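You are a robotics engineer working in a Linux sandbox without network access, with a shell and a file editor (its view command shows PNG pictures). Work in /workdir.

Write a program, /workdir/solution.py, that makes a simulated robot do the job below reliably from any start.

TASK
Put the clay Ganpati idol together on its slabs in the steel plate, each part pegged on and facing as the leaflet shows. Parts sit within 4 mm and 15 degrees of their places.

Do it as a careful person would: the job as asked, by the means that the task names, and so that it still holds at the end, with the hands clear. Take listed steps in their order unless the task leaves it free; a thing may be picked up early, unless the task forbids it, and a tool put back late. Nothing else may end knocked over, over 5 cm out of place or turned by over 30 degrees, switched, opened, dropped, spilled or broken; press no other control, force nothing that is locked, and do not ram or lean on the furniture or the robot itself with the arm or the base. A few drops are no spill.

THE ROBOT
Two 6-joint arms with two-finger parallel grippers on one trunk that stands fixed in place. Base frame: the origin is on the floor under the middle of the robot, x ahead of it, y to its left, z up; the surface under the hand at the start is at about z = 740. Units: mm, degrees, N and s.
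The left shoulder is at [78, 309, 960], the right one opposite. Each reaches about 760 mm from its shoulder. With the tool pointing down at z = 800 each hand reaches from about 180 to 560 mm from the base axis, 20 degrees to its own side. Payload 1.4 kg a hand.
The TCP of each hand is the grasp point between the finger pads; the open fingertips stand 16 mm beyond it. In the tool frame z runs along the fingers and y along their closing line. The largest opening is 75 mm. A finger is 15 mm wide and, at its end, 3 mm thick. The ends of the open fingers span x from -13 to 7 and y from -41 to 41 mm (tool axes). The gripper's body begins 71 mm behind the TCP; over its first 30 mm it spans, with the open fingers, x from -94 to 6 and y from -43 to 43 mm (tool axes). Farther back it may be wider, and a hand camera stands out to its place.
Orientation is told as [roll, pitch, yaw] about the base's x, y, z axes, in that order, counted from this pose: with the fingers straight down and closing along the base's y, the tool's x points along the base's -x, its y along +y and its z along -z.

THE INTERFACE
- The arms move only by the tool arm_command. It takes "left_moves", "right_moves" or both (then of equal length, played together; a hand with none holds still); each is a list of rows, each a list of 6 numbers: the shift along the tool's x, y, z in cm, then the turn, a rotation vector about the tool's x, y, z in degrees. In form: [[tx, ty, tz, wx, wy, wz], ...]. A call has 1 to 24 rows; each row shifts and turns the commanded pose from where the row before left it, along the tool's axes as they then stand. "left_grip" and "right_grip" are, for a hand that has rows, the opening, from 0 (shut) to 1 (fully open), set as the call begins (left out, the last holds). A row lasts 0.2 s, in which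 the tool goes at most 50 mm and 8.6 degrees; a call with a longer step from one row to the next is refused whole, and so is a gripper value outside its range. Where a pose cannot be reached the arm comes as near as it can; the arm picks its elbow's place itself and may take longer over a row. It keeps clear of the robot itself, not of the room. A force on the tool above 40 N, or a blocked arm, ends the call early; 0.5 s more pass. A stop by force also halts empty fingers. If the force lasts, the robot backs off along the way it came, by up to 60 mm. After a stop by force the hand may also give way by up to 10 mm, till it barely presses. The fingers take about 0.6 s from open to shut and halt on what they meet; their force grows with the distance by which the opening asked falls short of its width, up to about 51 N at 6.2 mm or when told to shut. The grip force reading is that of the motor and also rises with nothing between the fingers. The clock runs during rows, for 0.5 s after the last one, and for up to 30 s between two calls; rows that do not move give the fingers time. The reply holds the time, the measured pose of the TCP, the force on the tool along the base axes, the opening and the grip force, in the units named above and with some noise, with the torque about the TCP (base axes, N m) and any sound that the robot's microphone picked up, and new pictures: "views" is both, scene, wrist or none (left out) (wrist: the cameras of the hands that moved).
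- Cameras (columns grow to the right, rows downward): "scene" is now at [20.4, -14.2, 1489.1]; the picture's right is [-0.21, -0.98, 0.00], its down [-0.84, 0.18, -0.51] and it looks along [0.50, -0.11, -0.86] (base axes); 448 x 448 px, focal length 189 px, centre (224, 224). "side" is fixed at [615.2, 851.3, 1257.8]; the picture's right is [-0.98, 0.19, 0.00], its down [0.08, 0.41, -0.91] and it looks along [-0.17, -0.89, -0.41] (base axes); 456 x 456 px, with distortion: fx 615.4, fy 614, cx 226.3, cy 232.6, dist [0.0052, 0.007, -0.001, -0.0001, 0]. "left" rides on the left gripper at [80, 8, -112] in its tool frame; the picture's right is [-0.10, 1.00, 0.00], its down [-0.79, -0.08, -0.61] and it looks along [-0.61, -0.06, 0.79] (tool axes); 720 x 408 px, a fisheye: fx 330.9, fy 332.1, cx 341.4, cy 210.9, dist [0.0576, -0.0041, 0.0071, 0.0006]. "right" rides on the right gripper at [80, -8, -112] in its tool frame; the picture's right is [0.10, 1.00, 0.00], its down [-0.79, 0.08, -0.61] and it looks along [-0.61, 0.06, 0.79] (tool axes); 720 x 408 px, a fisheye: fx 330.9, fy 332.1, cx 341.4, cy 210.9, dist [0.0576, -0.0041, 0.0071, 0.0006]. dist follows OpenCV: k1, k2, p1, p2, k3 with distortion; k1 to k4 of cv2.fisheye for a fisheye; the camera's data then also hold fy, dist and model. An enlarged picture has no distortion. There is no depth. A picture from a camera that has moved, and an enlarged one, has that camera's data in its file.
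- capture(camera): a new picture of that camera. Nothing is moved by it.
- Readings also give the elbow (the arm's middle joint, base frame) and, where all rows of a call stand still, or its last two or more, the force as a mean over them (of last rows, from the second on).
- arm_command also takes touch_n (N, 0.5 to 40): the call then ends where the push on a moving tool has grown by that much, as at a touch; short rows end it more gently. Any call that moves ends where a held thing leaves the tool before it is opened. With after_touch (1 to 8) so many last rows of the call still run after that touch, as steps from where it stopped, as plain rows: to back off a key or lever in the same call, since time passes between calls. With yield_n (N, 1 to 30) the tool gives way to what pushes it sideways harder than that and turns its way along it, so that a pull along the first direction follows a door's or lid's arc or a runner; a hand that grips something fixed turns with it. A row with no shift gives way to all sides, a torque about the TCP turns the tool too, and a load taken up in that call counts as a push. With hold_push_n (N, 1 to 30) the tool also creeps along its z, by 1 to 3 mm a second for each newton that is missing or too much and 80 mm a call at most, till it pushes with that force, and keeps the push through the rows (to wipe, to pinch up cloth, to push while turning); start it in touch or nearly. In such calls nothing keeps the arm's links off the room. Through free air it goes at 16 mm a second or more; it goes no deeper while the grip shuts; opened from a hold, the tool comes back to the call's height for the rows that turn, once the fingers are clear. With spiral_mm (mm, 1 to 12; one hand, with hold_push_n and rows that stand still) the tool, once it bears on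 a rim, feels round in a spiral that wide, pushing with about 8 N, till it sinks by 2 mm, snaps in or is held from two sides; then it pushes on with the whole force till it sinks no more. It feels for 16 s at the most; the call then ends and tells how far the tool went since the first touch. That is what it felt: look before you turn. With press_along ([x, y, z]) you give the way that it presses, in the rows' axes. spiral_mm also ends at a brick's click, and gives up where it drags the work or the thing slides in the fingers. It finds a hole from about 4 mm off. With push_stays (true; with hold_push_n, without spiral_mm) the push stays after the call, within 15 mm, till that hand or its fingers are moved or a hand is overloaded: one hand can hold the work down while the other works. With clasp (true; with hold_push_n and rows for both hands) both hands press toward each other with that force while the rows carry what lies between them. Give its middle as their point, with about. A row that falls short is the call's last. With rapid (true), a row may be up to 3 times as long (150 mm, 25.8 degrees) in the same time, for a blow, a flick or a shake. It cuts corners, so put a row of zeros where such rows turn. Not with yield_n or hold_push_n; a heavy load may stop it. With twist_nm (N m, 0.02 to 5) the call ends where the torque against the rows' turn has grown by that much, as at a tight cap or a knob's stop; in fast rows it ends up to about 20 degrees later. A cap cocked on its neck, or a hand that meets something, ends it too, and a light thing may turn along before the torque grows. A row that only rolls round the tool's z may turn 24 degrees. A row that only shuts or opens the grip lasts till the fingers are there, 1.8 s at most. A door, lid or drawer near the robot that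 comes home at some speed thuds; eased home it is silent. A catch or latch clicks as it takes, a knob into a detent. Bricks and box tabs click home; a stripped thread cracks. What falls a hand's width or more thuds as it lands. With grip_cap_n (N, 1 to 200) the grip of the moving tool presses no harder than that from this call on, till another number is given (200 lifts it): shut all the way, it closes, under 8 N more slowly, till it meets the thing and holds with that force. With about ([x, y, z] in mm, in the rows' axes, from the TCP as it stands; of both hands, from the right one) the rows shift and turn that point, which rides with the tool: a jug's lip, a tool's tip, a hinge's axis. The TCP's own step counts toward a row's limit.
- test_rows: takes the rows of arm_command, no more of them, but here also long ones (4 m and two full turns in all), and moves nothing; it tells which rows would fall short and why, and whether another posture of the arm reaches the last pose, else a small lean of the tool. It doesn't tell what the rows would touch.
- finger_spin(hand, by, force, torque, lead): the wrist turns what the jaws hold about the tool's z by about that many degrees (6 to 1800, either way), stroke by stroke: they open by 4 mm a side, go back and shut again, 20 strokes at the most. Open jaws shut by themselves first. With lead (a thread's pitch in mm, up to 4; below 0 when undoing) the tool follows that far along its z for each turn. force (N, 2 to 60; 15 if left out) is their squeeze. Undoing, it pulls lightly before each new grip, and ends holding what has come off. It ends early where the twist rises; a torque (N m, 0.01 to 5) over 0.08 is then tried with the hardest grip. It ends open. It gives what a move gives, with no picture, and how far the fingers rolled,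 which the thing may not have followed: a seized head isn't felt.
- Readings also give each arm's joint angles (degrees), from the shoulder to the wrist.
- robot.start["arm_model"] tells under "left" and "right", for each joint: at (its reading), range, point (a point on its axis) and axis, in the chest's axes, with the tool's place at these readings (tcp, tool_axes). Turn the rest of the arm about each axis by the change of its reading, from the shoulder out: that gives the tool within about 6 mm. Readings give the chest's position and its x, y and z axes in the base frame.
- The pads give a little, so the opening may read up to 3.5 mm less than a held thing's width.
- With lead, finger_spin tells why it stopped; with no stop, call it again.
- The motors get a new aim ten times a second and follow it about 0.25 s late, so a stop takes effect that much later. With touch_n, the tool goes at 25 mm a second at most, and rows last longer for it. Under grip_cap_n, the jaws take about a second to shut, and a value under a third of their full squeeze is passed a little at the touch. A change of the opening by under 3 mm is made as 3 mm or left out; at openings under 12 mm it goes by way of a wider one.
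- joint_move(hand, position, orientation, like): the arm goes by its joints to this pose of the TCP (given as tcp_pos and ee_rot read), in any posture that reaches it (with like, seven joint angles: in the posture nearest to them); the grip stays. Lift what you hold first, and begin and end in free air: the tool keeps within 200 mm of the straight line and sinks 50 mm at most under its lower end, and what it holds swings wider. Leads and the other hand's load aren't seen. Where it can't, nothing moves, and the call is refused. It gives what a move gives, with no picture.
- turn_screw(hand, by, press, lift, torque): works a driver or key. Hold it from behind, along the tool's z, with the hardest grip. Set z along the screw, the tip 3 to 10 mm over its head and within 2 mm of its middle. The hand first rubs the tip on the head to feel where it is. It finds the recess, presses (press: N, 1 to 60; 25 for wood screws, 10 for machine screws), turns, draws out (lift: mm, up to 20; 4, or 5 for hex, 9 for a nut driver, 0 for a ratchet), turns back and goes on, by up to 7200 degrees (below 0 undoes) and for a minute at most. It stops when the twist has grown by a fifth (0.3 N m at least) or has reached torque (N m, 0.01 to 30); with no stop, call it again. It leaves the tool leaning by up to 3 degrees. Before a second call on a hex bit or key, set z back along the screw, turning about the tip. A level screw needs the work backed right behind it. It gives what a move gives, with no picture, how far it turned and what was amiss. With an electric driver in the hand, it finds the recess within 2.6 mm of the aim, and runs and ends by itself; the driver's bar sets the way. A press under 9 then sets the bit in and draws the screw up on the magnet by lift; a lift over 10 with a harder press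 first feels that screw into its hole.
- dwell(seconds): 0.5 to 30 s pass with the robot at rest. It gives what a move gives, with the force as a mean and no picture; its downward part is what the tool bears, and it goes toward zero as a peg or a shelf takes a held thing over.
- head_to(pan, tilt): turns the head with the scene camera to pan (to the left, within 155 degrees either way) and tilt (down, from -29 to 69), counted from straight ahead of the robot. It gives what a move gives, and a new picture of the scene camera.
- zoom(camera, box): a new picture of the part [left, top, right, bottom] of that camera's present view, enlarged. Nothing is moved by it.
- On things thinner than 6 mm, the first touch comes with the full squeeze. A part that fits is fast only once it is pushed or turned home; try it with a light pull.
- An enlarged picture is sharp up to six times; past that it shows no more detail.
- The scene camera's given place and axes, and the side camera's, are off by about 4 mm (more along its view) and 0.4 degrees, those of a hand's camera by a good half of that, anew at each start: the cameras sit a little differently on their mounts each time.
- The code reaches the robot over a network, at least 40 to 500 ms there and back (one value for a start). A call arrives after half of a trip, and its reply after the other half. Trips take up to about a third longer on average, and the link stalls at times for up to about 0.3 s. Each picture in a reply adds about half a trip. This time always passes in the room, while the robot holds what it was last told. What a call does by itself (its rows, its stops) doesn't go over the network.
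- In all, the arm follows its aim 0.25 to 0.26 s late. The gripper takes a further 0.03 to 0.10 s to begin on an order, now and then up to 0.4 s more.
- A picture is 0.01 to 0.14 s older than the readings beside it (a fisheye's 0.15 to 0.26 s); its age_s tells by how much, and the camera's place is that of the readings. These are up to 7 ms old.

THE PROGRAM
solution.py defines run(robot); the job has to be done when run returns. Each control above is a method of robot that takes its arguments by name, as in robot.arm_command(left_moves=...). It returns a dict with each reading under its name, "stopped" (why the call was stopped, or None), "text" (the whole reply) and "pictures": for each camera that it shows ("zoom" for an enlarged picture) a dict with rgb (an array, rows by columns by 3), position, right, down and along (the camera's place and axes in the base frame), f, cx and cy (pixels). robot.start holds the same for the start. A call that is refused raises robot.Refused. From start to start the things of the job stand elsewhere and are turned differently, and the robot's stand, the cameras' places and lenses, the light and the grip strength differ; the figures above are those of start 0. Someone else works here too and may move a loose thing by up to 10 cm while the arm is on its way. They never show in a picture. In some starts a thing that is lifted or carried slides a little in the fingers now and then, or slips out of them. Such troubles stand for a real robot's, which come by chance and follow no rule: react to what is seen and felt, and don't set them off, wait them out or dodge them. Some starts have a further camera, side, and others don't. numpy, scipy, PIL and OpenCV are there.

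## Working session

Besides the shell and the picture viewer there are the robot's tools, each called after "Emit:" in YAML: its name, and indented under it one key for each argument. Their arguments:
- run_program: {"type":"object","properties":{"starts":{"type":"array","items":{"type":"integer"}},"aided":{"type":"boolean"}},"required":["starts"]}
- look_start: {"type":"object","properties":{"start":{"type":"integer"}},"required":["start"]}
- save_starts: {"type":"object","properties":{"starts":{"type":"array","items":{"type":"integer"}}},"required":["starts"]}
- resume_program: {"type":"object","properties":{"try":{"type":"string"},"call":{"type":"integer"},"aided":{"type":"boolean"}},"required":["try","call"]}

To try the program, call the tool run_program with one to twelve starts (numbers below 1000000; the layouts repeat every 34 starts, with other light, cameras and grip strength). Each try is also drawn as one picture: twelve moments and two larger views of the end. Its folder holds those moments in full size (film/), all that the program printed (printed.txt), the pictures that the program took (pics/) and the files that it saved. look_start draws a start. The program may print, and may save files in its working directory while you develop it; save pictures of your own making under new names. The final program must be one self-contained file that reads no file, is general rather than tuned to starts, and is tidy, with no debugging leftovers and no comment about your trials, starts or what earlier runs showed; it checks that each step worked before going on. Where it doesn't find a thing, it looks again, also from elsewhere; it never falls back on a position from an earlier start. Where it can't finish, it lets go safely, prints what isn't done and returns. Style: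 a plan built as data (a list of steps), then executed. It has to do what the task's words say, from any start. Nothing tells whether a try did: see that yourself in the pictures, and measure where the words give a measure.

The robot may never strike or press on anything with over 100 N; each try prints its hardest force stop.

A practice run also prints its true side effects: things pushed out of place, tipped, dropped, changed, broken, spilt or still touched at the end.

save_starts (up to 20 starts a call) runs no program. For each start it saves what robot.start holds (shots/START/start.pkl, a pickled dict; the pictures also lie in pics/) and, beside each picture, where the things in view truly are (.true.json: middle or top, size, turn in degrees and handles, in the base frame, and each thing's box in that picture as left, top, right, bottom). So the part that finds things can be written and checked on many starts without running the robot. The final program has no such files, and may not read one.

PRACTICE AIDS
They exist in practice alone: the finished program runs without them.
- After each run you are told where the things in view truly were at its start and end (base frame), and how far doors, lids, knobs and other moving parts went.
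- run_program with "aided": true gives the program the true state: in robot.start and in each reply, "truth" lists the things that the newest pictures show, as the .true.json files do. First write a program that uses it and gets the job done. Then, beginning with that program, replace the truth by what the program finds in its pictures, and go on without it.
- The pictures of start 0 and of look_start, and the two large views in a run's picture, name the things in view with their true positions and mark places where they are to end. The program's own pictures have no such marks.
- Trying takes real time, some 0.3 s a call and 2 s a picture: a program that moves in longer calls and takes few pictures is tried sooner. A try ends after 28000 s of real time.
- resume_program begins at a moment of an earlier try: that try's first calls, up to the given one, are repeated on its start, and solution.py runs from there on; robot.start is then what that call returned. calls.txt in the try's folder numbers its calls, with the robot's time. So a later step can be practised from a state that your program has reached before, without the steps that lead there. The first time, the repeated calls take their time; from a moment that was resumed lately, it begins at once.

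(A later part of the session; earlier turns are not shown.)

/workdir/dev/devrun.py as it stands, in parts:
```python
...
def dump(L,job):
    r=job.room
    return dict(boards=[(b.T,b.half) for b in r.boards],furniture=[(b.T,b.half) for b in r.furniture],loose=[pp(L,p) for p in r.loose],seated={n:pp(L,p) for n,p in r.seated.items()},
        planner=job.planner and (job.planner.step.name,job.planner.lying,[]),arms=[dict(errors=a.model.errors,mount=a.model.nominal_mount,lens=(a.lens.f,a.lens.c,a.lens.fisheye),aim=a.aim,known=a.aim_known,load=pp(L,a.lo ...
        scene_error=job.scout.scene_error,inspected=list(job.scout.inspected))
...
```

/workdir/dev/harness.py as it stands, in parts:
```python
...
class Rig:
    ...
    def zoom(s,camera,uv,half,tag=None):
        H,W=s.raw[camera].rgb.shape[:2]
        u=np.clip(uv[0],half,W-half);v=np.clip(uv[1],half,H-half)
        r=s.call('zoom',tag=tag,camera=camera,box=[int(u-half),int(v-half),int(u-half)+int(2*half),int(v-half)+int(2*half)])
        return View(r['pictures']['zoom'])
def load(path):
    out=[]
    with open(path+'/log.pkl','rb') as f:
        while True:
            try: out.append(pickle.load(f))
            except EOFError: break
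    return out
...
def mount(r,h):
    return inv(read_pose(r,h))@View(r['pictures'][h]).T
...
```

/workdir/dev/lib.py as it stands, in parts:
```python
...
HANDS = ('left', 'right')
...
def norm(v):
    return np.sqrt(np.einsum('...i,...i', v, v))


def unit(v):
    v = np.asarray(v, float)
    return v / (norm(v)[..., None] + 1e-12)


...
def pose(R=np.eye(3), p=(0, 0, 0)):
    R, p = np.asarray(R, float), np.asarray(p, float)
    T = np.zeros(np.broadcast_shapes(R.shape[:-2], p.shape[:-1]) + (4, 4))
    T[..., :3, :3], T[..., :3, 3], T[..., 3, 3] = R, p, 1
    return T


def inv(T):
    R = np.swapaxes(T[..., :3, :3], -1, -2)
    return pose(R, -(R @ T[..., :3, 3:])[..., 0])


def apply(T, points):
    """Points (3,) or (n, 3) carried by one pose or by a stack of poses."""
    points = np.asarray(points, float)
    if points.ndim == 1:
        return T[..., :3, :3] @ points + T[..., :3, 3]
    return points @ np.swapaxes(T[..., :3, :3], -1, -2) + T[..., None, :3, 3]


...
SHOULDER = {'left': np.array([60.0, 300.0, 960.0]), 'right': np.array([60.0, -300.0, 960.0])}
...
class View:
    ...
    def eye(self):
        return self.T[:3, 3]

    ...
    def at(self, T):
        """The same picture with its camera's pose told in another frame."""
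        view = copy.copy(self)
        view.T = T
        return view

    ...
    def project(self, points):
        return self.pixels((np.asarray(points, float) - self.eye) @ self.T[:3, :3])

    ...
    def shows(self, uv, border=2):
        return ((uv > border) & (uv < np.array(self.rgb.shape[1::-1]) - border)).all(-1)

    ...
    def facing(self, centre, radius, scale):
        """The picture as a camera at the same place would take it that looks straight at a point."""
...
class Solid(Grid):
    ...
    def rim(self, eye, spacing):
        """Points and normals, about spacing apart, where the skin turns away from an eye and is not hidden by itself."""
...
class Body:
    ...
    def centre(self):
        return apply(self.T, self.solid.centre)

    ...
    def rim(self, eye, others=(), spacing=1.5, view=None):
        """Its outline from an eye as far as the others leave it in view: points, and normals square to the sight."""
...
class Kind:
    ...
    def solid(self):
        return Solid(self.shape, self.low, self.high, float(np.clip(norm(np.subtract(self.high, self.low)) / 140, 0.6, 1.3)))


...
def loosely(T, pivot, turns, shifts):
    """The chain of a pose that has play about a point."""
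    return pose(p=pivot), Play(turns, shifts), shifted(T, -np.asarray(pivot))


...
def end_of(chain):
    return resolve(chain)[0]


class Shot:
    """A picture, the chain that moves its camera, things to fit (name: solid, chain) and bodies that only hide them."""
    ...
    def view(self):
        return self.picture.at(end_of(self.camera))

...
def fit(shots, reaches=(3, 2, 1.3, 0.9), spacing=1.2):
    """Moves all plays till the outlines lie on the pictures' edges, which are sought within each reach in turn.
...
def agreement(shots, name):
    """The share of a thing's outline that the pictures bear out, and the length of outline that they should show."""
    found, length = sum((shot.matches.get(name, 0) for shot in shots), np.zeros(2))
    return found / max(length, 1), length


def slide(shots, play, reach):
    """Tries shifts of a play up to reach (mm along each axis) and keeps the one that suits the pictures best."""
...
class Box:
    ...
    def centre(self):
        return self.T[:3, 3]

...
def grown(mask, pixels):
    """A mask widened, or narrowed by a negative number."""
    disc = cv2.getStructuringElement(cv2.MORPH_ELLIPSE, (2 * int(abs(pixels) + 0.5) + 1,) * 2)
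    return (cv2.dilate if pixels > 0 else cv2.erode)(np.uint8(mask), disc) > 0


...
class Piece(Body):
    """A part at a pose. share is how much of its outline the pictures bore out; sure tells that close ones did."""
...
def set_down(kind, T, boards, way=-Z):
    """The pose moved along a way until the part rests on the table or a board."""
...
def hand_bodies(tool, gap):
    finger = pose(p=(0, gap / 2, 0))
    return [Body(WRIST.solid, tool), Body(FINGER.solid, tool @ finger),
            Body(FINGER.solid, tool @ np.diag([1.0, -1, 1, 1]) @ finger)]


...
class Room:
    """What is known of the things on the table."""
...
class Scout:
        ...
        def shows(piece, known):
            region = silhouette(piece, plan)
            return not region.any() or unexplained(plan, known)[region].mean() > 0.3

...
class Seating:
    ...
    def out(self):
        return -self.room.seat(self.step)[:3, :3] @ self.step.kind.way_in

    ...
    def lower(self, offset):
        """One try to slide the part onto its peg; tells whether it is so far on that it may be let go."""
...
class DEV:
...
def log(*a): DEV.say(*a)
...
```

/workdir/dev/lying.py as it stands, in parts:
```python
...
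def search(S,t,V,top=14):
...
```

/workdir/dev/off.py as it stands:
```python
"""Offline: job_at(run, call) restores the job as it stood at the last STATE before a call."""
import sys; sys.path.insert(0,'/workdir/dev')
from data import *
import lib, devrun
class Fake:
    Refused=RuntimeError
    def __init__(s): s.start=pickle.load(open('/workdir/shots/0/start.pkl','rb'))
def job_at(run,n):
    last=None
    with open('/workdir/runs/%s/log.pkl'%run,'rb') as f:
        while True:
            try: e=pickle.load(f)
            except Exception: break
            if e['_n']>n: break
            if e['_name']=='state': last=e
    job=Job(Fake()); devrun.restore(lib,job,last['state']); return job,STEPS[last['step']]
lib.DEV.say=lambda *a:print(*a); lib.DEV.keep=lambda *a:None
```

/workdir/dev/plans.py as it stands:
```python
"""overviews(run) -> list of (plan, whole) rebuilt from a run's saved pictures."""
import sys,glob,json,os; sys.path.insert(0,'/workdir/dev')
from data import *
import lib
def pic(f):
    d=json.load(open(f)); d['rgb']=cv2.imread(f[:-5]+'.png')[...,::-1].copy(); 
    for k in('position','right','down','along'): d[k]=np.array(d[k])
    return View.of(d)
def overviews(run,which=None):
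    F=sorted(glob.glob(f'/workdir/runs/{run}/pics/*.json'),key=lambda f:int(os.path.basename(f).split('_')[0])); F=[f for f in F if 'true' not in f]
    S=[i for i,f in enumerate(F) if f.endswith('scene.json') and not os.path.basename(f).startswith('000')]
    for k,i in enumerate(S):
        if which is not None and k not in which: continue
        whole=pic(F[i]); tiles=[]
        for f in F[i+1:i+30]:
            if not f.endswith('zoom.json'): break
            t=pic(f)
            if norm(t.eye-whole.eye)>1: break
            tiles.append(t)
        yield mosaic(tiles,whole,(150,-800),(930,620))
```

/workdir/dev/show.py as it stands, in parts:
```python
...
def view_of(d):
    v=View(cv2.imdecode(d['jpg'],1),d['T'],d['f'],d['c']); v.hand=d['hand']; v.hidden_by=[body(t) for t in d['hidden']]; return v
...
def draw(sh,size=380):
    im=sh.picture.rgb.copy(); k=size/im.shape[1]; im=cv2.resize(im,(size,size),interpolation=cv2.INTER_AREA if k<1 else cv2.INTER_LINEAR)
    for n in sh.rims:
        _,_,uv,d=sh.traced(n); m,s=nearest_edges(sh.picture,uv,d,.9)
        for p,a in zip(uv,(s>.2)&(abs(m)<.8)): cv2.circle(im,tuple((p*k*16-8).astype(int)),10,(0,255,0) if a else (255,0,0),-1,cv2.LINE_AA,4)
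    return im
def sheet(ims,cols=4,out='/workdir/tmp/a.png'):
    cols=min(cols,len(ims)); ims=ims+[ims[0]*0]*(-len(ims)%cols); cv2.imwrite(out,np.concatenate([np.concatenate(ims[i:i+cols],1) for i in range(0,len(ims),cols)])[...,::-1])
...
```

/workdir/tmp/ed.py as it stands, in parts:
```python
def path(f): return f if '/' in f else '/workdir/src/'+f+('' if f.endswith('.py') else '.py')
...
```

```bash
cd /workdir; cat > tmp/dz.py <<'E'
import sys,glob,re; sys.path.insert(0,'/workdir/dev')
from off import *
lib.DEV.say=lambda *a:None
R=[]
for d in sorted(glob.glob('/workdir/runs/02[25]_start*')):
    run=d.split('/')[-1]
    if run in('025_start55','025_start59'): continue
    S=[l.strip() for l in open(d+'/say.txt')]; E=[e for e in load(d) if e['_name'] in('sight','state')]
    I=[i for i,l in enumerate(S) if ' PICK ' in l]
    for a,b in zip(I,I[1:]+[len(S)]):
        L=S[a:b]
        if sum(' gripped ' in l for l in L)!=1 or any('put down' in l or 'TROUBLE' in l for l in L) or not any(' lowered ' in l for l in L): continue
        g=int([l for l in L if ' gripped ' in l][0].split()[0]); sg=[e for e in E if e['_name']=='sight' and e['_n']<=g][-1]; st=[e for e in E if e['_name']=='state' and e['_n']<=g][-1]['state']
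        k,T=sg['shots'][-1]['things']['p']; p=Piece(getattr(lib,k),T)
        room=Room(st['seated']['slabs'][1],[Box(*b) for b in st['boards']],[]); dz=(T-set_down(p.kind,T,room.levels))[2,3]
        sh=np.zeros(3)
        for l in L:
            if ' lowered ' in l: break
            m=re.search(r"\('load', array\(\[(.*?)\]",l)
            if m: sh+=np.array(eval(m[1]))[3:]
        st2=[e for e in E if e['_name']=='state' and e['_n']>g][0]['state']; G=[x['load'] for x in st2['arms'] if x['load']][0][1]
        ray=unit(apply(G,p.solid.centre)-[80,0,-112]); eye=sg['shots'][-1]['view']['T'][:3,3]; down=unit(p.centre-eye)[2]
        R.append((run[-3:],k,L[0].split()[4],*p.centre[:2],dz,dz/down,sh@ray))
    del E
pickle.dump(R,open('/workdir/tmp/dz.pkl','wb'))
for h in HANDS:
    A=np.array([r[3:] for r in R if r[2]==h and abs(r[5])<9 and r[1]!='HALO']); print(h,len(A),'dz',A[:,2].mean(),A[:,2].std(),'corr along ray',A[:,4].mean(),A[:,4].std(),'fit',np.polyfit(A[:,3],A[:,4],1).round(2).tolist(),np.corrcoef(A[:,3],A[:,4])[0,1])
    rad=norm(A[:,:2]-SHOULDER[h][:2])
    for lo in range(150,700,100): m=(rad>lo)&(rad<=lo+100); print('  ',lo,m.sum(),*( ['%.1f'%x for x in (A[m,2].mean(),A[m,2].std(),A[m,4].mean(),A[m,4].std())] if m.any() else []))
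E
python tmp/dz.py
```

```text
left 53 dz -2.566854433125061 1.68216196200418 corr along ray 0.6470532944025157 0.9868748300058705 fit [-0.0, 0.66] -0.22454754294219223
   150 2 -0.8 0.7 0.0 1.0
   250 12 -2.0 1.6 1.0 0.9
   350 23 -2.4 1.3 0.7 1.1
   450 10 -2.6 1.3 0.3 0.8
   550 6 -4.7 2.1 0.4 0.5
   650 0
right 165 dz 0.23683166748747667 1.9654582303013566 corr along ray 0.26640166260310366 0.7617149440021738 fit [-0.01, 0.26] -0.12386022995313685
   150 0
   250 26 -0.1 1.3 0.5 0.5
   350 49 -0.3 1.9 0.2 0.6
   450 56 0.6 1.9 0.3 0.8
   550 31 0.6 2.2 0.3 1.0
   650 3 1.5 2.7 -0.3 0.4
```

```bash
cd /workdir; cat src/20_kinematics.py
```

```text
# ======================================================================== kinematics

SHOULDER = {'left': np.array([60.0, 300.0, 960.0]), 'right': np.array([60.0, -300.0, 960.0])}
JOINTS = ((2, (0, 0, 0)), (1, (20, 0, 0)), (1, (0, 0, 264)), (1, (245, 0, 60)), (2, (74, 0, 0)), (0, (0, 0, 0)))
LIMITS = np.array([[-148, 148], [-88, 118], [2, 175], [-88, 88], [-88, 88], [-118, 118.0]])
FLANGE = pose([[0, 0, 1], [0, 1, 0], [-1, 0, 0]], (166.3, 0, -44))
DOWN = np.diag([-1.0, 1.0, -1.0])
LINK_MASSES = ((1, (0, 0, 132), 1.5), (2, (130, 0, 50), 1.0), (3, (50, 0, 20), 0.45), (4, (10, 0, 0), 0.4),
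               (5, (70, 0, 0), 0.7))
HOME_JOINTS = np.array([0, 11, 109, 60, 0, 0.0])
STRETCHED = 26.0


def link_frames(hand, q):
    """Frames of the six links and of the tool for joint angles (..., 6)."""
    q = np.radians(np.asarray(q, float) - [0, 0, 90, 0, 0, 0])
    T, frames = pose(p=SHOULDER[hand]), []
    for k, (axis, offset) in enumerate(JOINTS):
        J = pose(p=np.broadcast_to(offset, q.shape[:-1] + (3,)))
        i, j = (axis + 1) % 3, (axis + 2) % 3
        J[..., i, i] = J[..., j, j] = np.cos(q[..., k])
        J[..., j, i] = np.sin(q[..., k])
        J[..., i, j] = -J[..., j, i]
        T = T @ J
        frames.append(T)
    return frames + [T @ FLANGE]


def fk(hand, q):
    return link_frames(hand, q)[-1]


def ik(hand, T):
    """Joint angles for tool poses (..., 4, 4), and how many degrees they keep from the nearest limit."""
    R, p = T[..., :3, :3], T[..., :3, 3]
    w = p - 166.3 * R[..., 2] - 44 * R[..., 0] - SHOULDER[hand]
    q1 = np.arctan2(w[..., 1], w[..., 0])
    M = R @ FLANGE[:3, :3].T
    c, s = np.cos(q1)[..., None], np.sin(q1)[..., None]
    n0, n1, n2 = c * M[..., 0, :] + s * M[..., 1, :], c * M[..., 1, :] - s * M[..., 0, :], M[..., 2, :]
    q5 = np.arcsin(np.clip(n1[..., 0], -1, 1))
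    q6 = np.arctan2(-n1[..., 2], n1[..., 1])
    pitch = np.arctan2(-n2[..., 0], n0[..., 0])
    r = np.hypot(w[..., 0], w[..., 1]) - 20 - 74 * np.cos(pitch)
    h = w[..., 2] + 74 * np.sin(pitch)
    upper, fore = 264.0, np.hypot(245, 60)
    cos_bend = (r * r + h * h - upper ** 2 - fore ** 2) / (2 * upper * fore)
    bend = np.arccos(np.clip(cos_bend, -1, 1))
    q2 = np.arctan2(r, h) - np.arctan2(fore * np.sin(bend), upper + fore * np.cos(bend))
    q3 = bend + np.arctan2(60, 245)
    q4 = (pitch - q2 - q3 + 1.5 * np.pi) % (2 * np.pi) - np.pi
    q = np.degrees(np.stack([q1, q2, q3, q4, q5, q6], -1))
    margin = np.minimum(q - LIMITS[:, 0], LIMITS[:, 1] - q).min(-1)
    stretch = np.where(cos_bend < 1, np.degrees(bend) - 12, -12 - 100 * (cos_bend - 1))
    return q, np.minimum(margin, stretch)


def gravity(hand, q, masses):
    """The torques at the joints from masses (link, centre, kg)."""
    frames, torque = link_frames(hand, q), np.zeros(np.shape(q))
    for link, centre, mass in masses:
        for j, (axis, _) in enumerate(JOINTS[:link + 1]):
            lever = apply(frames[link], centre) - frames[j][..., :3, 3]
            torque[..., j] += 0.00981 * mass * np.cross(lever, frames[j][..., :3, axis])[..., 2]
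    return torque


def sag(hand, q):
    """How far the links hang off their motors' angles under their own weight, in degrees."""
    torque = gravity(hand, q, LINK_MASSES)
    return (torque * [0, 0.059, 0.025, 0.40, 0.50, 0] + np.tanh(torque / 0.05) * [0, 0, 0, 0.10, 0.11, 0]
            + (q - HOME_JOINTS) * [0, 0.0037, 0.0052, 0.0039, 0.0022, 0] + [0, -0.56, 0.08, 0.23, 0, 0])


def backlash(lag):
    """How far the links trail their motors, from how far the motors trail their command."""
    return np.clip(lag, -0.4, 0.4) * [-0.38, -0.07, 0, 0, 0, 0] + np.tanh(lag / 0.05) * [0, 0, 0, 0, 0.03, -0.07]


def read_pose(reply, hand):
    R = Rotation.from_euler('xyz', reply[hand + '_ee_rot'], degrees=True).as_matrix() @ DOWN
    return pose(R, reply[hand + '_tcp_pos'])


class ArmModel:
    """Where an arm truly is. Its errors: six joint zeros, a shift of the shoulder, the seat of the camera."""
    SPREAD = np.array([0.5, 0.35, 0.4, 2.4, 2.0, 2.5, 1.3, 1.3, 1.3, 0.12, 0.12, 0.12, 1.3, 1.3, 3.4])

    def __init__(self, hand, nominal_mount):
        self.hand, self.nominal_mount = hand, nominal_mount
        self.set(np.zeros(15))

    def set(self, errors):
        self.errors, self.zeros = errors, errors[:6]
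        home = fk(self.hand, [HOME_JOINTS, HOME_JOINTS + self.zeros])[:, :3, 3]
        self.shift = errors[6:9] + home[0] - home[1] + [0, 1.1 * SIDE[self.hand], 1.5]
        self.mount = self.nominal_mount @ nudge(errors[9:])

    def links(self, q):
        return [shifted(T, self.shift) for T in link_frames(self.hand, q)]

    def tool(self, q):
        """The tool's pose at true joint angles."""
        return shifted(fk(self.hand, q), self.shift)

    def motors(self, q):
        """What the motors read at true joint angles."""
        return q - self.zeros - sag(self.hand, q - self.zeros)

    def solve(self, T):
        """True joint angles for true tool poses, and the margin that the motors then keep from their limits."""
        q, margin = ik(self.hand, shifted(T, -self.shift))
        motors = q - self.zeros
        limit = np.minimum(motors - LIMITS[:, 0], LIMITS[:, 1] - motors).min(-1)
        return q, np.minimum(np.minimum(limit, motors[..., 2] - STRETCHED), margin + 2)
```

```bash
cd /workdir; cat > tmp/dz2.py <<'E'
import sys,glob,re; sys.path.insert(0,'/workdir/dev')
from off import *
lib.DEV.say=lambda *a:None
for run in sys.argv[1:]:
    d='/workdir/runs/'+run
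    S=[l.strip() for l in open(d+'/say.txt')]; E=[e for e in load(d) if e['_name'] in('sight','state','creep')]
    I=[i for i,l in enumerate(S) if ' PICK ' in l]; st=[e for e in E if e['_name']=='state'][0]['state']
    print(run,*[a['errors'][[1,2,3,4,6,7,8,12,13,14]] for a in st['arms']]); out={'left':[],'right':[]}
    for a,b in zip(I,I[1:]+[len(S)]):
        L=S[a:b]; sl=[l for l in L if ' sighted ' in l]
        if not sl: continue
        g=int(sl[0].split()[0]); sg=[e for e in E if e['_name']=='sight' and e['_n']<=g][-1]
        k,T=sg['shots'][-1]['things']['p']; p=Piece(getattr(lib,k),T)
        room=Room(st['seated']['slabs'][1],[Box(*b) for b in st['boards']],[]); dz=(T-set_down(p.kind,T,room.levels))[2,3]
        o='%s(%d,%d)%.1f'%(k[:4].lower(),*p.centre[:2],dz)
        for l in L:
            if ' tips ' in l:
                n=int(l.split()[0]); C=[e['v'] for e in E if e['_name']=='creep' and n<=e['_n']<=n+5]; o+=' tips%s:'%l.split()[-1]+','.join('%.1f/%.0fN'%(c[0]-2.5,c[3][2]) for c in C)
            if 'put down' in l: o+=' pd'+l.split()[-1]
        out[L[0].split()[4]].append(o)
    for h in out: print('  ',h,'; '.join(out[h]))
E
python tmp/dz2.py 025_start{54,56,60,62,63}
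```

```text
025_start54 [-0.4  0.5 -0.1  2.  -0.1  0.4  0.8 -1.8  1.1  3.7] [-0.2  0.3 -4.3 -2.   0.1 -0.3  0.7  1.1 -1.   2.5]
   left bols(319,329)0.2; bell(486,127)-0.9; mous(501,307)-3.2; mous(502,307)-6.1; bles(340,248)-1.2; head(600,190)-9.2; trun(622,15)-3.1; ear(454,315)-13.8 tips0.82:-1.9/5N,0.8/5N,0.9/1N,0.8/4N,5.5/0N tips86.21:-2.1/1N,11.5/-0N,8.9/0N,4.7/-0N
   right bols(403,-515)-0.0; righ(295,87)0.8; left(324,-378)-0.8; ches(457,-347)-1.7; open(296,-481)-0.3; ear(458,-538)-1.4; crow(628,-400)-1.2; moda(276,-535)1.6; halo(536,-496)1.1 pd2.98; halo(304,-372)1.0
025_start56 [ 0.3 -0.7 -6.4  0.6 -0.7  1.3 -0.2  1.2 -1.3  2.4] [ 0.4  0.4 -0.4  1.8  0.7 -1.3  0.2 -0.3 -1.6 -6.6]
   left bles(468,323)-5.9; head(626,152)-4.9; trun(595,128)-6.2 pd-4.52; trun(283,-4)-4.3; ear(318,358)-6.0; ear(319,357)-5.2; ear(317,357)-6.2; ear(316,357)-5.6 tips-3.06:5.5/1N,2.6/-1N,-0.8/-1N,-3.7/0N
   right bols(302,195)2.3; bols(430,-486)-1.6; bell(410,88)1.3; righ(289,112)2.6; left(308,-365)-0.6; mous(246,237)4.2; ches(412,-397)-2.5; open(296,-484)0.1; ear(487,-501)-2.3; crow(623,-405)-3.3; moda(470,-556)-3.3; halo(535,-500)-2.0 pd0.52; halo(352,-434)0.2
025_start60 [-0.2  0.  -0.6  0.7 -0.2  0.7 -0.6 -2.  -0.5  1. ] [-0.4  0.4  2.5 -0.7  0.  -0.8  0.3 -0.1 -2.  -1.5]
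   left mous(460,285)-1.7; bles(358,202)-1.9; head(555,131)-2.4; trun(647,79)-3.2; ear(371,305)-4.5; ear(370,304)-4.4; ear(370,304)-4.9; ear(370,305)-4.4; ear(371,305)-4.2; ear(370,305)-3.6; ear(370,304)-4.2; ear(344,-285)-0.2 tips1.91:-3.4/0N,1.9/0N,2.9/-0N,2.5/1N; ear(370,306)-3.7 tips0.32:-3.1/0N,0.3/0N,-1.1/3N,-1.2/2N,-1.2/2N,-1.3/4N
   right bols(530,-454)-1.1; bols(312,316)4.9; bell(477,91)1.5; righ(354,109)1.8; left(352,-356)-1.4; ches(472,-356)-2.3; open(350,-484)-0.6; ear(523,-531)-1.2 pd-2.62; ear(343,-284)-1.9 tips0.64:0.6/1N,0.2/5N,-0.1/9N,-0.3/10N tips71.95:-3.4/-0N,11.5/0N,9.8/0N,6.1/0N; crow(572,-362)-0.3; moda(382,-552)0.4; halo(592,-497)-0.4 pd1.62; halo(403,-428)0.5; trun(456,-152)36.8
025_start62 [-0.1  0.1 -2.  -0.   0.2  0.4 -1.6 -1.1 -1.8  0.6] [-0.2 -0.   2.5 -0.5 -0.1 -0.6 -0.2 -1.  -2.  -1.2]
   left bols(432,429)-1.9; bell(424,190)-1.4; righ(302,208)-1.1; righ(372,189)-2.4; mous(471,318)-3.2 pd-2.13; mous(425,227)-2.4; bles(352,339)-2.2; head(517,201)-2.7; trun(576,314)-4.3; trun(380,-45)38.3; ear(419,378)-3.0
   right bols(410,-396)-0.9; left(352,-298)-1.6; ches(461,-294)-2.1; open(311,-380)-1.3 pd-1.92; open(436,-277)-1.5; ear(466,-428)-1.3; crow(628,-324)-1.6; moda(264,-469)-0.1; halo(552,-390)-0.5 pd0.63; halo(319,-393)-0.5
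025_start63 [ 0.2 -0.7  3.4 -1.9  0.2  0.3 -1.2  0.5 -0.2 -0.4] [-0.2  0.1 -0.  -1.2 -0.3 -0.3  0.4  0.4 -0.5 -1. ]
   left bols(532,157)-3.1 pd-3.25; mous(589,264)-7.6; bles(353,172)-2.8 pd-3.82; head(698,141)-4.8; head(697,141)-4.8; head(697,142)-5.0 pd-2.59; trun(623,120)-4.6 pd-3.78; ear(384,280)-5.4 tips-1.93:-1.8/4N,5.5/1N,1.5/-0N; ear(389,277)-3.8 tips-3.58:-1.8/13N,5.5/9N,2.0/-1N,-1.8/-1N,-3.1/1N tips111.93:-3.0/-0N,11.5/1N,7.8/-0N,4.8/-0N; moda(364,13)0.1 pd-3.45; moda(438,71)-3.2 pd-2.77; halo(583,51)-3.9
   right bols(429,96)1.9; bols(486,-532)0.5; bell(528,40)0.4; righ(359,25)1.2; left(386,-434)0.0; ches(523,-438)-1.8; bles(463,96)0.9; open(396,-533)0.0; head(463,97)1.5; trun(452,97)1.1; trun(436,121)1.9; ear(588,-494)-1.1; crow(619,-414)-0.2; moda(426,-647)1.4 pd-0.09; moda(439,138)1.3; halo(633,-547)-0.7 pd-0.56
```

```bash
cd /workdir; cat > tmp/fing.py <<'E'
import sys; sys.path.insert(0,'/workdir/dev')
from show import *
ims=[]
for run,n in (('025_start56',1560),('025_start63',1500),('025_start60',1290),('025_start57',2340)):
    E=[e for e in load('/workdir/runs/'+run) if e['_name']=='sight' and e['_n']>=n][:2]
    for e in E:
        v=view_of(e['shots'][-1]['view']); k=380/v.rgb.shape[1]; im=cv2.resize(v.rgb,(380,380))
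        for b in v.hidden_by[:2]:
            p,_=b.rim(v.eye,[],1.0,v)
            for u in v.project(p): cv2.circle(im,tuple((u*k*16-8).astype(int)),10,(0,255,0),-1,cv2.LINE_AA,4)
        cv2.putText(im,'%s %d %s'%(run,e['_n'],v.hand),(4,14),0,.45,(255,255,0)); ims.append(im)
sheet(ims)
E
python tmp/fing.py; grep -n -A14 "^def finger" src/42_shapes.py
```

```text
114:def finger(p):
115-    """A finger whose pad lies at y = 0."""
116-    x, y, z = np.moveaxis(p, -1, 0)
117-    side = outline(x, z, [(7.0, 16.0), (-4.0, 16.0), (-47.0, -29.0), (-66.0, -44.0), (-85, -50), (-94, -53), (-94, -62),
118-                          (7.0, -62)])
119-    back = outline(y, z, [(0, 16), (3.0, 16), (6.5, -8), (22.0, -52), (22.0, -62), (0, -62)])
120-    return rounded(0.3, side, back)
121-
122-
123-def wrist(p):
124-    """The gripper's body with its camera."""
125-    motor = rounded(3, np.hypot(p[..., 0] + 44, p[..., 1]) - 29, abs(p[..., 2] + 135) - 52)
126-    camera = block((p - (80, 0, -112)) @ rot(Y, -37.7), (0, 0, -12), (12.5, 21, 12.5), 2)
127-    return union(block(p, (-44, 0, -74), (50, 44, 12), 2), motor, block(p, (-80, 0, -97), (12, 20, 12), 2),
128-                 limb(p, (-20, 0, -123, 5), (88, 0, -123, 5)), camera)
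```

View /workdir/tmp/a.png

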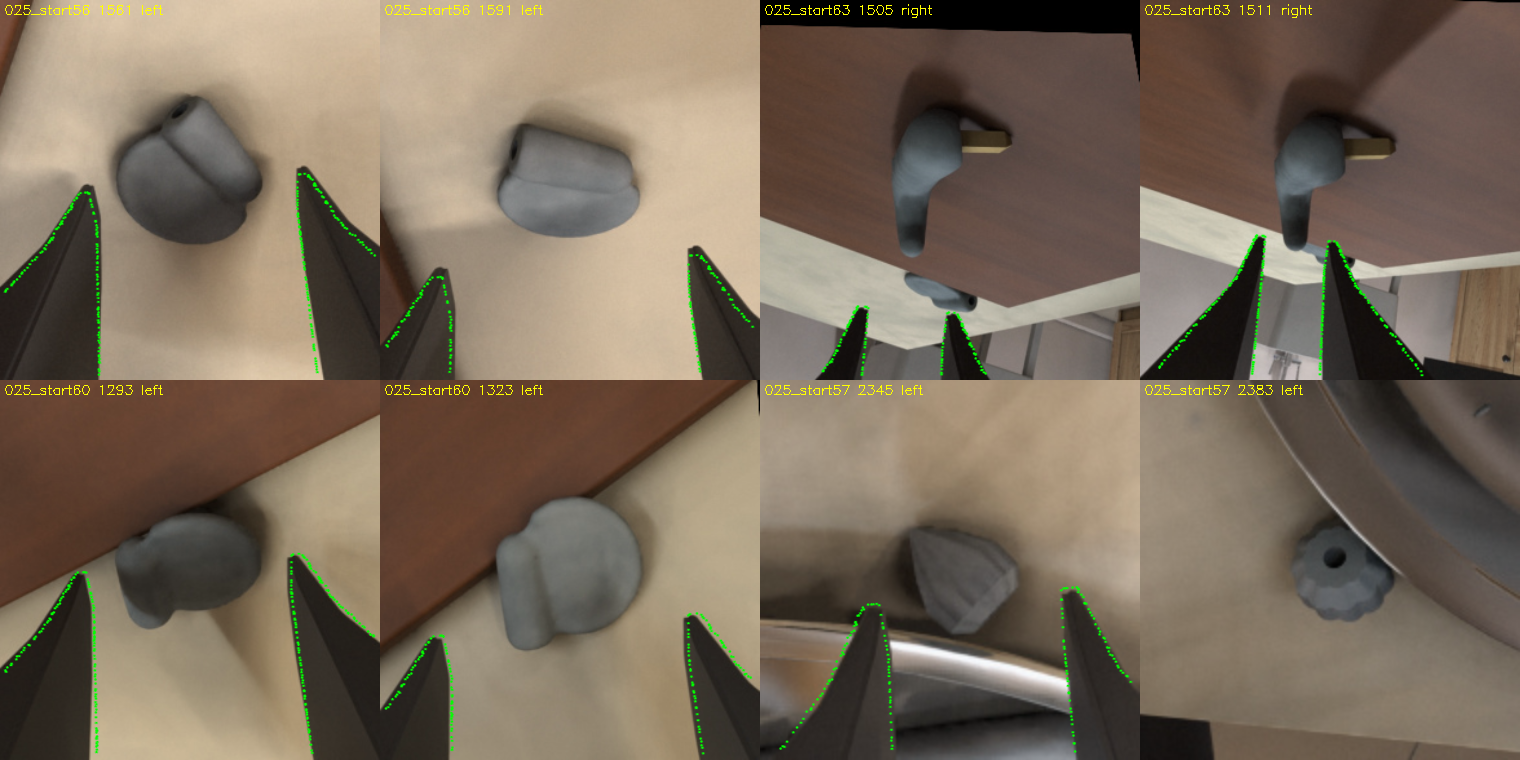

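```bash
cd /workdir; cat src/44_outlines.py; sed -n '/^class Body/,$p' src/40_solids.py
```

```text
# ======================================================================== clay and its outlines in a picture

LAYERS = ((4, 16), (16, 16), (16, 24), (24, 24), (24, 32), (32, 32), (32, 32), (32, 32), (32, 32), (32, 24), (24, 16),
          (16, 16), (16, 5))


@functools.cache
def filters():
    numbers = np.frombuffer(lzma.decompress(base64.b85decode(''.join(WEIGHTS.split()))), np.int8) / np.float32(64)
    pieces = np.split(numbers, np.cumsum([n for ins, outs in LAYERS for n in (9 * ins * outs, outs)]))
    return [(w.reshape(3, len(b), -1), b[:, None, None]) for w, b in zip(pieces[:-1:2], pieces[1::2])]


def clay_maps(rgb):
    """A small U-Net's five maps: clay, and outlines of clay or pegs that face right, down, left and up."""
    def layer(x):
        weights, bias = next(stack)
        rows, stride = x.shape[1], x.shape[2] + 2
        flat = np.pad(x, ((0, 0), (1, 2), (1, 1))).reshape(len(x), -1)
        taps = np.concatenate([flat[:, k:k + (rows + 2) * stride] for k in range(3)])
        y = sum(weights[k] @ taps[:, k * stride:(k + rows) * stride] for k in range(3))
        return y.reshape(-1, rows, stride)[..., :-2] + bias

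    def bent(x, layers=1):
        for _ in range(layers):
            x = layer(x)
            x = np.maximum(x, x / 10)
        return x

    def halve(x):
        return (x[:, ::2, ::2] + x[:, 1::2, ::2] + x[:, ::2, 1::2] + x[:, 1::2, 1::2]) / 4

    stack, (height, width) = iter(filters()), rgb.shape[:2]
    r, g, b = np.log(np.pad(np.moveaxis(rgb, 2, 0), ((0, 0), (0, -height % 16), (0, -width % 16)), 'edge')
                     + np.float32(12))
    light = (r + g + b) / 3
    levels = [bent(np.stack([1.5 * (light - 4.6), 3 * (r - b) - 1, 4 * (r + b - 2 * g),
                             8 * (light - cv2.GaussianBlur(light, (0, 0), 3))]), 2)]
    for layers in (2, 2, 1, 1):
        levels.append(bent(halve(levels[-1]), layers))
    x = levels.pop()
    while levels:
        x = bent(levels.pop() + x.repeat(2, 1).repeat(2, 2))
    return np.moveaxis(expit(layer(x))[:, :height, :width], 0, 2)


def facings(ways):
    """How much directions in a picture face right, down, left and up."""
    ways = unit(ways)
    return np.maximum(np.concatenate([ways, -ways], -1), 0)


def sample(image, uv):
    """A picture's values at pixels (m, n, 2); nothing beyond its edges."""
    return cv2.remap(image, (uv - 0.5).astype(np.float32), None, cv2.INTER_LINEAR)


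def nearest_edges(view, uv, across, reach):
    """For outline pixels with their normals (pixels a mm): how far out (mm) the like edge lies, and its strength."""
    fine = 0.5 / norm(across).mean()
    out = np.arange(-np.ceil(2.5 * reach / fine) - 2, np.ceil(2.5 * reach / fine) + 3) * fine
    answer = np.einsum('ijk,ik->ij', sample(view.edges, uv[:, None] + across[:, None] * out[:, None]), facings(across))
    answer = ndimage.gaussian_filter1d(answer, 1.2)
    before, here, after = answer[:, :-2], answer[:, 1:-1], answer[:, 2:]
    worth = (here >= before) * (here > after) * np.sqrt(here) * np.exp(-0.5 * (out[1:-1] / reach) ** 2)
    best = np.arange(len(uv)), worth.argmax(1)
    between_samples = (before - after)[best] / np.minimum((before - 2 * here + after)[best], -1e-6) / 2
    return (out[1:-1][best[1]] + fine * np.clip(between_samples, -0.5, 0.5),
            np.clip(here[best] * 2.5 - 0.15, 0, 1) * (worth[best] > 0.01))
class Body:
    """A solid at a pose."""
    solid: Solid
    T: np.ndarray

    @property
    def centre(self):
        return apply(self.T, self.solid.centre)

    @property
    def radius(self):
        return self.solid.radius

    def distance(self, points):
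        return self.solid.distance((points - self.T[:3, 3]) @ self.T[:3, :3])

    def looms(self, eye):
        """The angle from its middle within which it lies for an eye."""
        share = self.solid.radius / norm(self.centre - eye)
        return np.degrees(np.arcsin(share)) if share < 1 else 180

    def hides(self, points, eye, within=0.8):
        R, p = self.T[:3, :3], self.T[:3, 3]
        return self.solid.crossed((points - p) @ R, unit(eye - points) @ R, norm(eye - points) - 35, within)

    def rim(self, eye, others=(), spacing=1.5, view=None):
        """Its outline from an eye as far as the others leave it in view: points, and normals square to the sight."""
        points, normals = self.solid.rim(apply(inv(self.T), eye), spacing)
        points, normals = apply(self.T, points), normals @ self.T[:3, :3].T
        if view:
            seen = view.covers(view.project(points))
            points, normals = points[seen], normals[seen]
        for other in others:
            apart = angle(other.centre - eye, self.centre - eye)
            if other is not self and apart < self.looms(eye) + other.looms(eye):
                seen = ~other.hides(points, eye)
                points, normals = points[seen], normals[seen]
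        ways = unit(eye - points)
        return points, unit(normals - ways * np.einsum('ij,ij->i', normals, ways)[:, None])
```

```bash
cd /workdir; cat > tmp/fing2.py <<'E'
import sys; sys.path.insert(0,'/workdir/dev')
from plans import *
from show import draw,sheet
def dark_edges(view):
    light=cv2.GaussianBlur(np.log(view.rgb.mean(2,dtype=np.float32)+12),(0,0),1.2)
    slopes=np.dstack(np.gradient(light)[::-1])
    return np.minimum(np.maximum(np.dstack([slopes,-slopes]),0)*5,1)
def fingers_fit(views,mount,gap):
    chain=loosely(mount,mount[:3,3],0,3)
    fingers={k:(b.solid,(b.T,)) for k,b in enumerate(hand_bodies(np.eye(4),gap)[1:])}
    shots=[]
    for v in views:
        v=v.at(mount).facing(np.array([0,0,8.]),52,3); v.maps=None,dark_edges(v),grown(v.rgb.any(2),-5)
        shots.append(Shot(v,chain,fingers))
    fit(shots,(3,2.5,2,1.3,.9,.9))
    return (inv(mount)@end_of(chain))[:3,3],shots
ims=[]
for run in sys.argv[1:]:
    d='/workdir/runs/'+run; st=None
    with open(d+'/log.pkl','rb') as f:
        while st is None:
            e=pickle.load(f)
            if e['_name']=='state': st=e
    E=[e for e in load(d) if e['_name']=='zoom' and e['_n']<=st['_n'] and e['_args']['camera']!='scene']
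    F=sorted(glob.glob(d+'/pics/*zoom.json'),key=lambda f:int(os.path.basename(f).split('_')[0]))
    eyes=[np.array(json.load(open(f))['position']) for f in F[:130]]
    for a,hand in zip(st['state']['arms'],HANDS):
        V=[pic(F[int(np.argmin(norm(np.array(eyes)-e['pictures']['zoom']['position'])))]) for e in E if e['_args']['camera']==hand][-10:]
        s,shots=fingers_fit(V,a['mount'],75); s1=fingers_fit(V[::2],a['mount'],75)[0]; s2=fingers_fit(V[1::2],a['mount'],75)[0]
        print(run,hand,'calib',a['errors'][12:],'fingers',s,'diff',s-a['errors'][12:],'halves',s1-s2,'share %.2f %d'%agreement(shots,0),flush=True)
        ims+=[draw(sh) for sh in shots[:2]]
sheet(ims[:8])
E
python tmp/fing2.py 025_start{56,63,60,54,57,59,62} 022_start{103,110,112,116}
```

```text
025_start56 left calib [ 1.2 -1.3  2.4] fingers [ 0.8 -8.3  0.8] diff [-0.4 -7.  -1.6] halves [-0.  -0.2  0.6] share 0.71 1098
025_start56 right calib [-0.3 -1.6 -6.6] fingers [-1.   2.1 -6.3] diff [-0.7  3.8  0.3] halves [ 0.  -0.  -0.2] share 0.42 1317
025_start63 left calib [ 0.5 -0.2 -0.4] fingers [ 1.2  0.4 -1.7] diff [ 0.7  0.7 -1.3] halves [-0.1 -0.4 -0.4] share 0.45 1257
025_start63 right calib [ 0.4 -0.5 -1. ] fingers [-0.7  0.7 -0.2] diff [-1.1  1.2  0.8] halves [ 0.1 -4.9  0.8] share 0.45 1303
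025_start60 left calib [-2.  -0.5  1. ] fingers [-0.5 -6.8  1.1] diff [ 1.6 -6.3  0. ] halves [ 0.1  3.1 -0.1] share 0.48 1101
025_start60 right calib [-0.1 -2.  -1.5] fingers [-0.9 -0.5 -1.3] diff [-0.8  1.5  0.2] halves [ 0.1 -1.9  0.1] share 0.43 1344
025_start54 left calib [-1.8  1.1  3.7] fingers [-3.3 -7.1  4. ] diff [-1.5 -8.2  0.2] halves [ 0.   0.4 -0.5] share 0.68 1059
025_start54 right calib [ 1.1 -1.   2.5] fingers [ 0.8 -9.1  2.2] diff [-0.2 -8.1 -0.2] halves [ 0.  -0.1 -0. ] share 0.67 1187
025_start57 left calib [-1.3 -4.5 -4. ] fingers [-0.5  4.8 -6.3] diff [ 0.8  9.3 -2.3] halves [-0.2 -3.6  0.5] share 0.41 1364
025_start57 right calib [ 1.1 -3.3  1.3] fingers [-1.  -0.7 -0.4] diff [-2.1  2.6 -1.7] halves [-0.   1.  -0.5] share 0.45 1332
025_start59 left calib [0.1 0.9 0.6] fingers [ 2.3 -8.4 -0.6] diff [ 2.1 -9.3 -1.2] halves [-0.   0.2 -0.3] share 0.63 1147
025_start59 right calib [ 1.8 -0.  -5.5] fingers [ 1.1 -0.3 -4.9] diff [-0.8 -0.3  0.6] halves [ 0.  -2.8  1.3] share 0.46 1440
025_start62 left calib [-1.1 -1.8  0.6] fingers [-1.  -9.8  1.4] diff [ 0.1 -8.   0.8] halves [ -0.8 -10.3   1.5] share 0.56 1159
025_start62 right calib [-1.  -2.  -1.2] fingers [-1.9  0.9 -1.3] diff [-0.9  3.  -0.1] halves [-0.2  2.  -0.7] share 0.39 1317
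022_start103 left calib [-0.9 -1.  -1.6] fingers [-1.   0.1 -2.2] diff [-0.1  1.1 -0.6] halves [ 0.2  2.5 -0.6] share 0.45 1262
022_start103 right calib [-0.5  3.2 -0.1] fingers [-0.4 -4.7 -0.6] diff [ 0.1 -7.9 -0.5] halves [ 0.1 -0.1  0.3] share 0.69 1203
022_start110 left calib [-0.  -1.3  5.4] fingers [-1.  -9.1  5.9] diff [-1.  -7.9  0.5] halves [-0.  -0.2  0.3] share 0.69 1021
022_start110 right calib [-0.8 -0.6  0.7] fingers [-1.4 -9.6 -0.4] diff [-0.5 -9.1 -1. ] halves [0.  0.  0.1] share 0.71 1187
022_start112 left calib [-1.4  1.9  1.1] fingers [-1.9 -0.3 -0.2] diff [-0.5 -2.2 -1.3] halves [ -0.9 -13.2   1.2] share 0.48 1183
022_start112 right calib [-1.5 -1.8  2.9] fingers [ -1.9 -11.4   3.3] diff [-0.4 -9.5  0.4] halves [  0.9 -11.9   0.4] share 0.70 1132
022_start116 left calib [-0.6 -0.7 -2.9] fingers [ 2.9 -9.  -3.2] diff [ 3.5 -8.3 -0.3] halves [ 0.  -0.1 -0.1] share 0.63 1214
022_start116 right calib [-1.9 -0.9 -7. ] fingers [-1.6  0.3 -7. ] diff [0.3 1.2 0. ] halves [ 0.2 -1.9  0.2] share 0.41 1378
```

View /workdir/tmp/a.png

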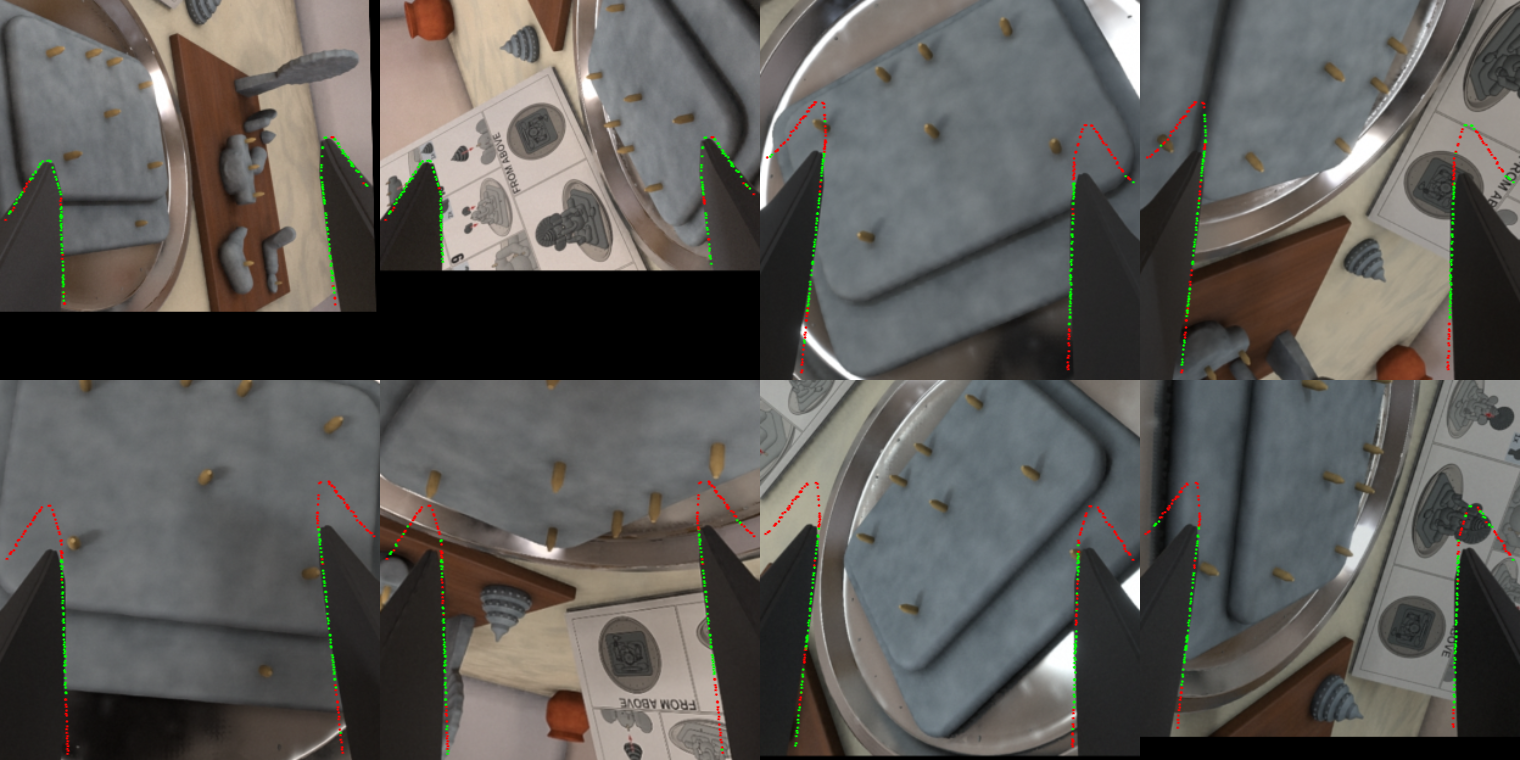

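```bash
cd /workdir; cat > tmp/fing3.py <<'E'
import sys; sys.path.insert(0,'/workdir/dev')
from show import *
def dark_edges(view):
    light=cv2.GaussianBlur(np.log(view.rgb.mean(2,dtype=np.float32)+12),(0,0),1.2)
    slopes=np.dstack(np.gradient(light)[::-1])
    return np.minimum(np.maximum(np.dstack([slopes,-slopes]),0)*5,1)
ims=[]
for run in sys.argv[1:]:
  R=[]
  for e in load('/workdir/runs/'+run):
    if e['_name'] in('sight','observe','confirm'):
      for s in e['shots'][-1 if e['_name']=='sight' else 0:]:
        v=view_of(s['view']); A,B=v.hidden_by[:2]; gap=norm(A.T[:3,3]-B.T[:3,3]); tool=A.T@pose(p=(0,-gap/2,0))
        if e['_name']=='observe' and gap<70: continue
        if not v.shows(v.project(apply(tool,np.array([[7,gap/2,16],[7,-gap/2,16],[0,gap/2,0],[0,-gap/2,0]]))),8).all(): continue
        v=v.at(inv(tool)@s.get('T0',v.T) if e['_name']!='observe' else inv(tool)@s['T0']); v.hidden_by=[]
        v=v.facing(np.array([0,0,8.]),52,3); v.maps=None,dark_edges(v),grown(v.rgb.any(2),-5)
        ch=loosely(v.T,v.eye,0,(3,6,3)); sh=[Shot(v,ch,{k:(b.solid,(b.T,)) for k,b in enumerate(hand_bodies(np.eye(4),gap)[1:])})]
        slide(sh,ch[1],(8,2,8)); fit(sh,(3,2.5,2,1.3,.9,.9)); x=(inv(v.T)@end_of(ch))[:3,3]
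        if agreement(sh,0)[0]>.5: R.append((v.hand=='right',gap,*x,agreement(sh,0)[0]))
  R=np.array(R)
  for h in (0,1):
    print(run,HANDS[h],*['%d:%s(%d)'%(lo,np.median(R[m,2:5],0),m.sum()) for lo in range(10,80,10) for m in [(R[:,0]==h)&(R[:,1]>=lo)&(R[:,1]<lo+10)] if m.any()])
E
python tmp/fing3.py 025_start{56,63,60}
```

```text
025_start56 left 10:[-0.5  2.4 -0.1](2) 30:[-0.5  2.5 -1.3](4) 50:[-0.5  2.4 -1.9](10) 70:[-0.5  2.3 -1.8](8)
025_start56 right 10:[0.2 1.3 0.7](3) 20:[0.1 1.5 1. ](3) 30:[0.1 1.1 0.6](5) 50:[0.2 0.8 0.7](4) 60:[0.1 0.8 0. ](4) 70:[ 0.1  0.7 -0. ](21)
025_start63 left 10:[ 0.1 -0.2 -0.2](1) 20:[ 0.1 -0.3 -0.2](5) 30:[ 0.2 -0.6 -1. ](8) 40:[ 0.2 -0.8 -0.4](2) 50:[ 0.1 -0.6 -1.2](3) 70:[ 0.1 -0.8 -1.7](21)
025_start63 right 10:[0.  0.6 0.1](2) 20:[-0.   0.4  1. ](10) 30:[0.  0.3 0.6](6) 50:[ 0.  -0.1  0.4](8) 60:[ 0.  -0.1  0.2](4) 70:[-0.  -0.2  0.5](22)
025_start60 left 10:[ 0.8 -0.  -0.5](4) 20:[ 0.8  0.1 -0.1](2) 30:[0.9 0.2 0.3](2) 40:[ 0.9  0.3 -1.3](1) 50:[ 0.9 -0.1 -0.5](18) 70:[ 0.8 -0.3 -0.7](18)
025_start60 right 10:[ 0.   0.7 -0.1](4) 20:[ 0.   0.6 -0. ](2) 30:[0.1 0.3 0.7](8) 50:[ 0.1 -0.   0.1](6) 60:[ 0.  -0.1 -0.8](4) 70:[ 0.  -0.  -0.6](30)
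```

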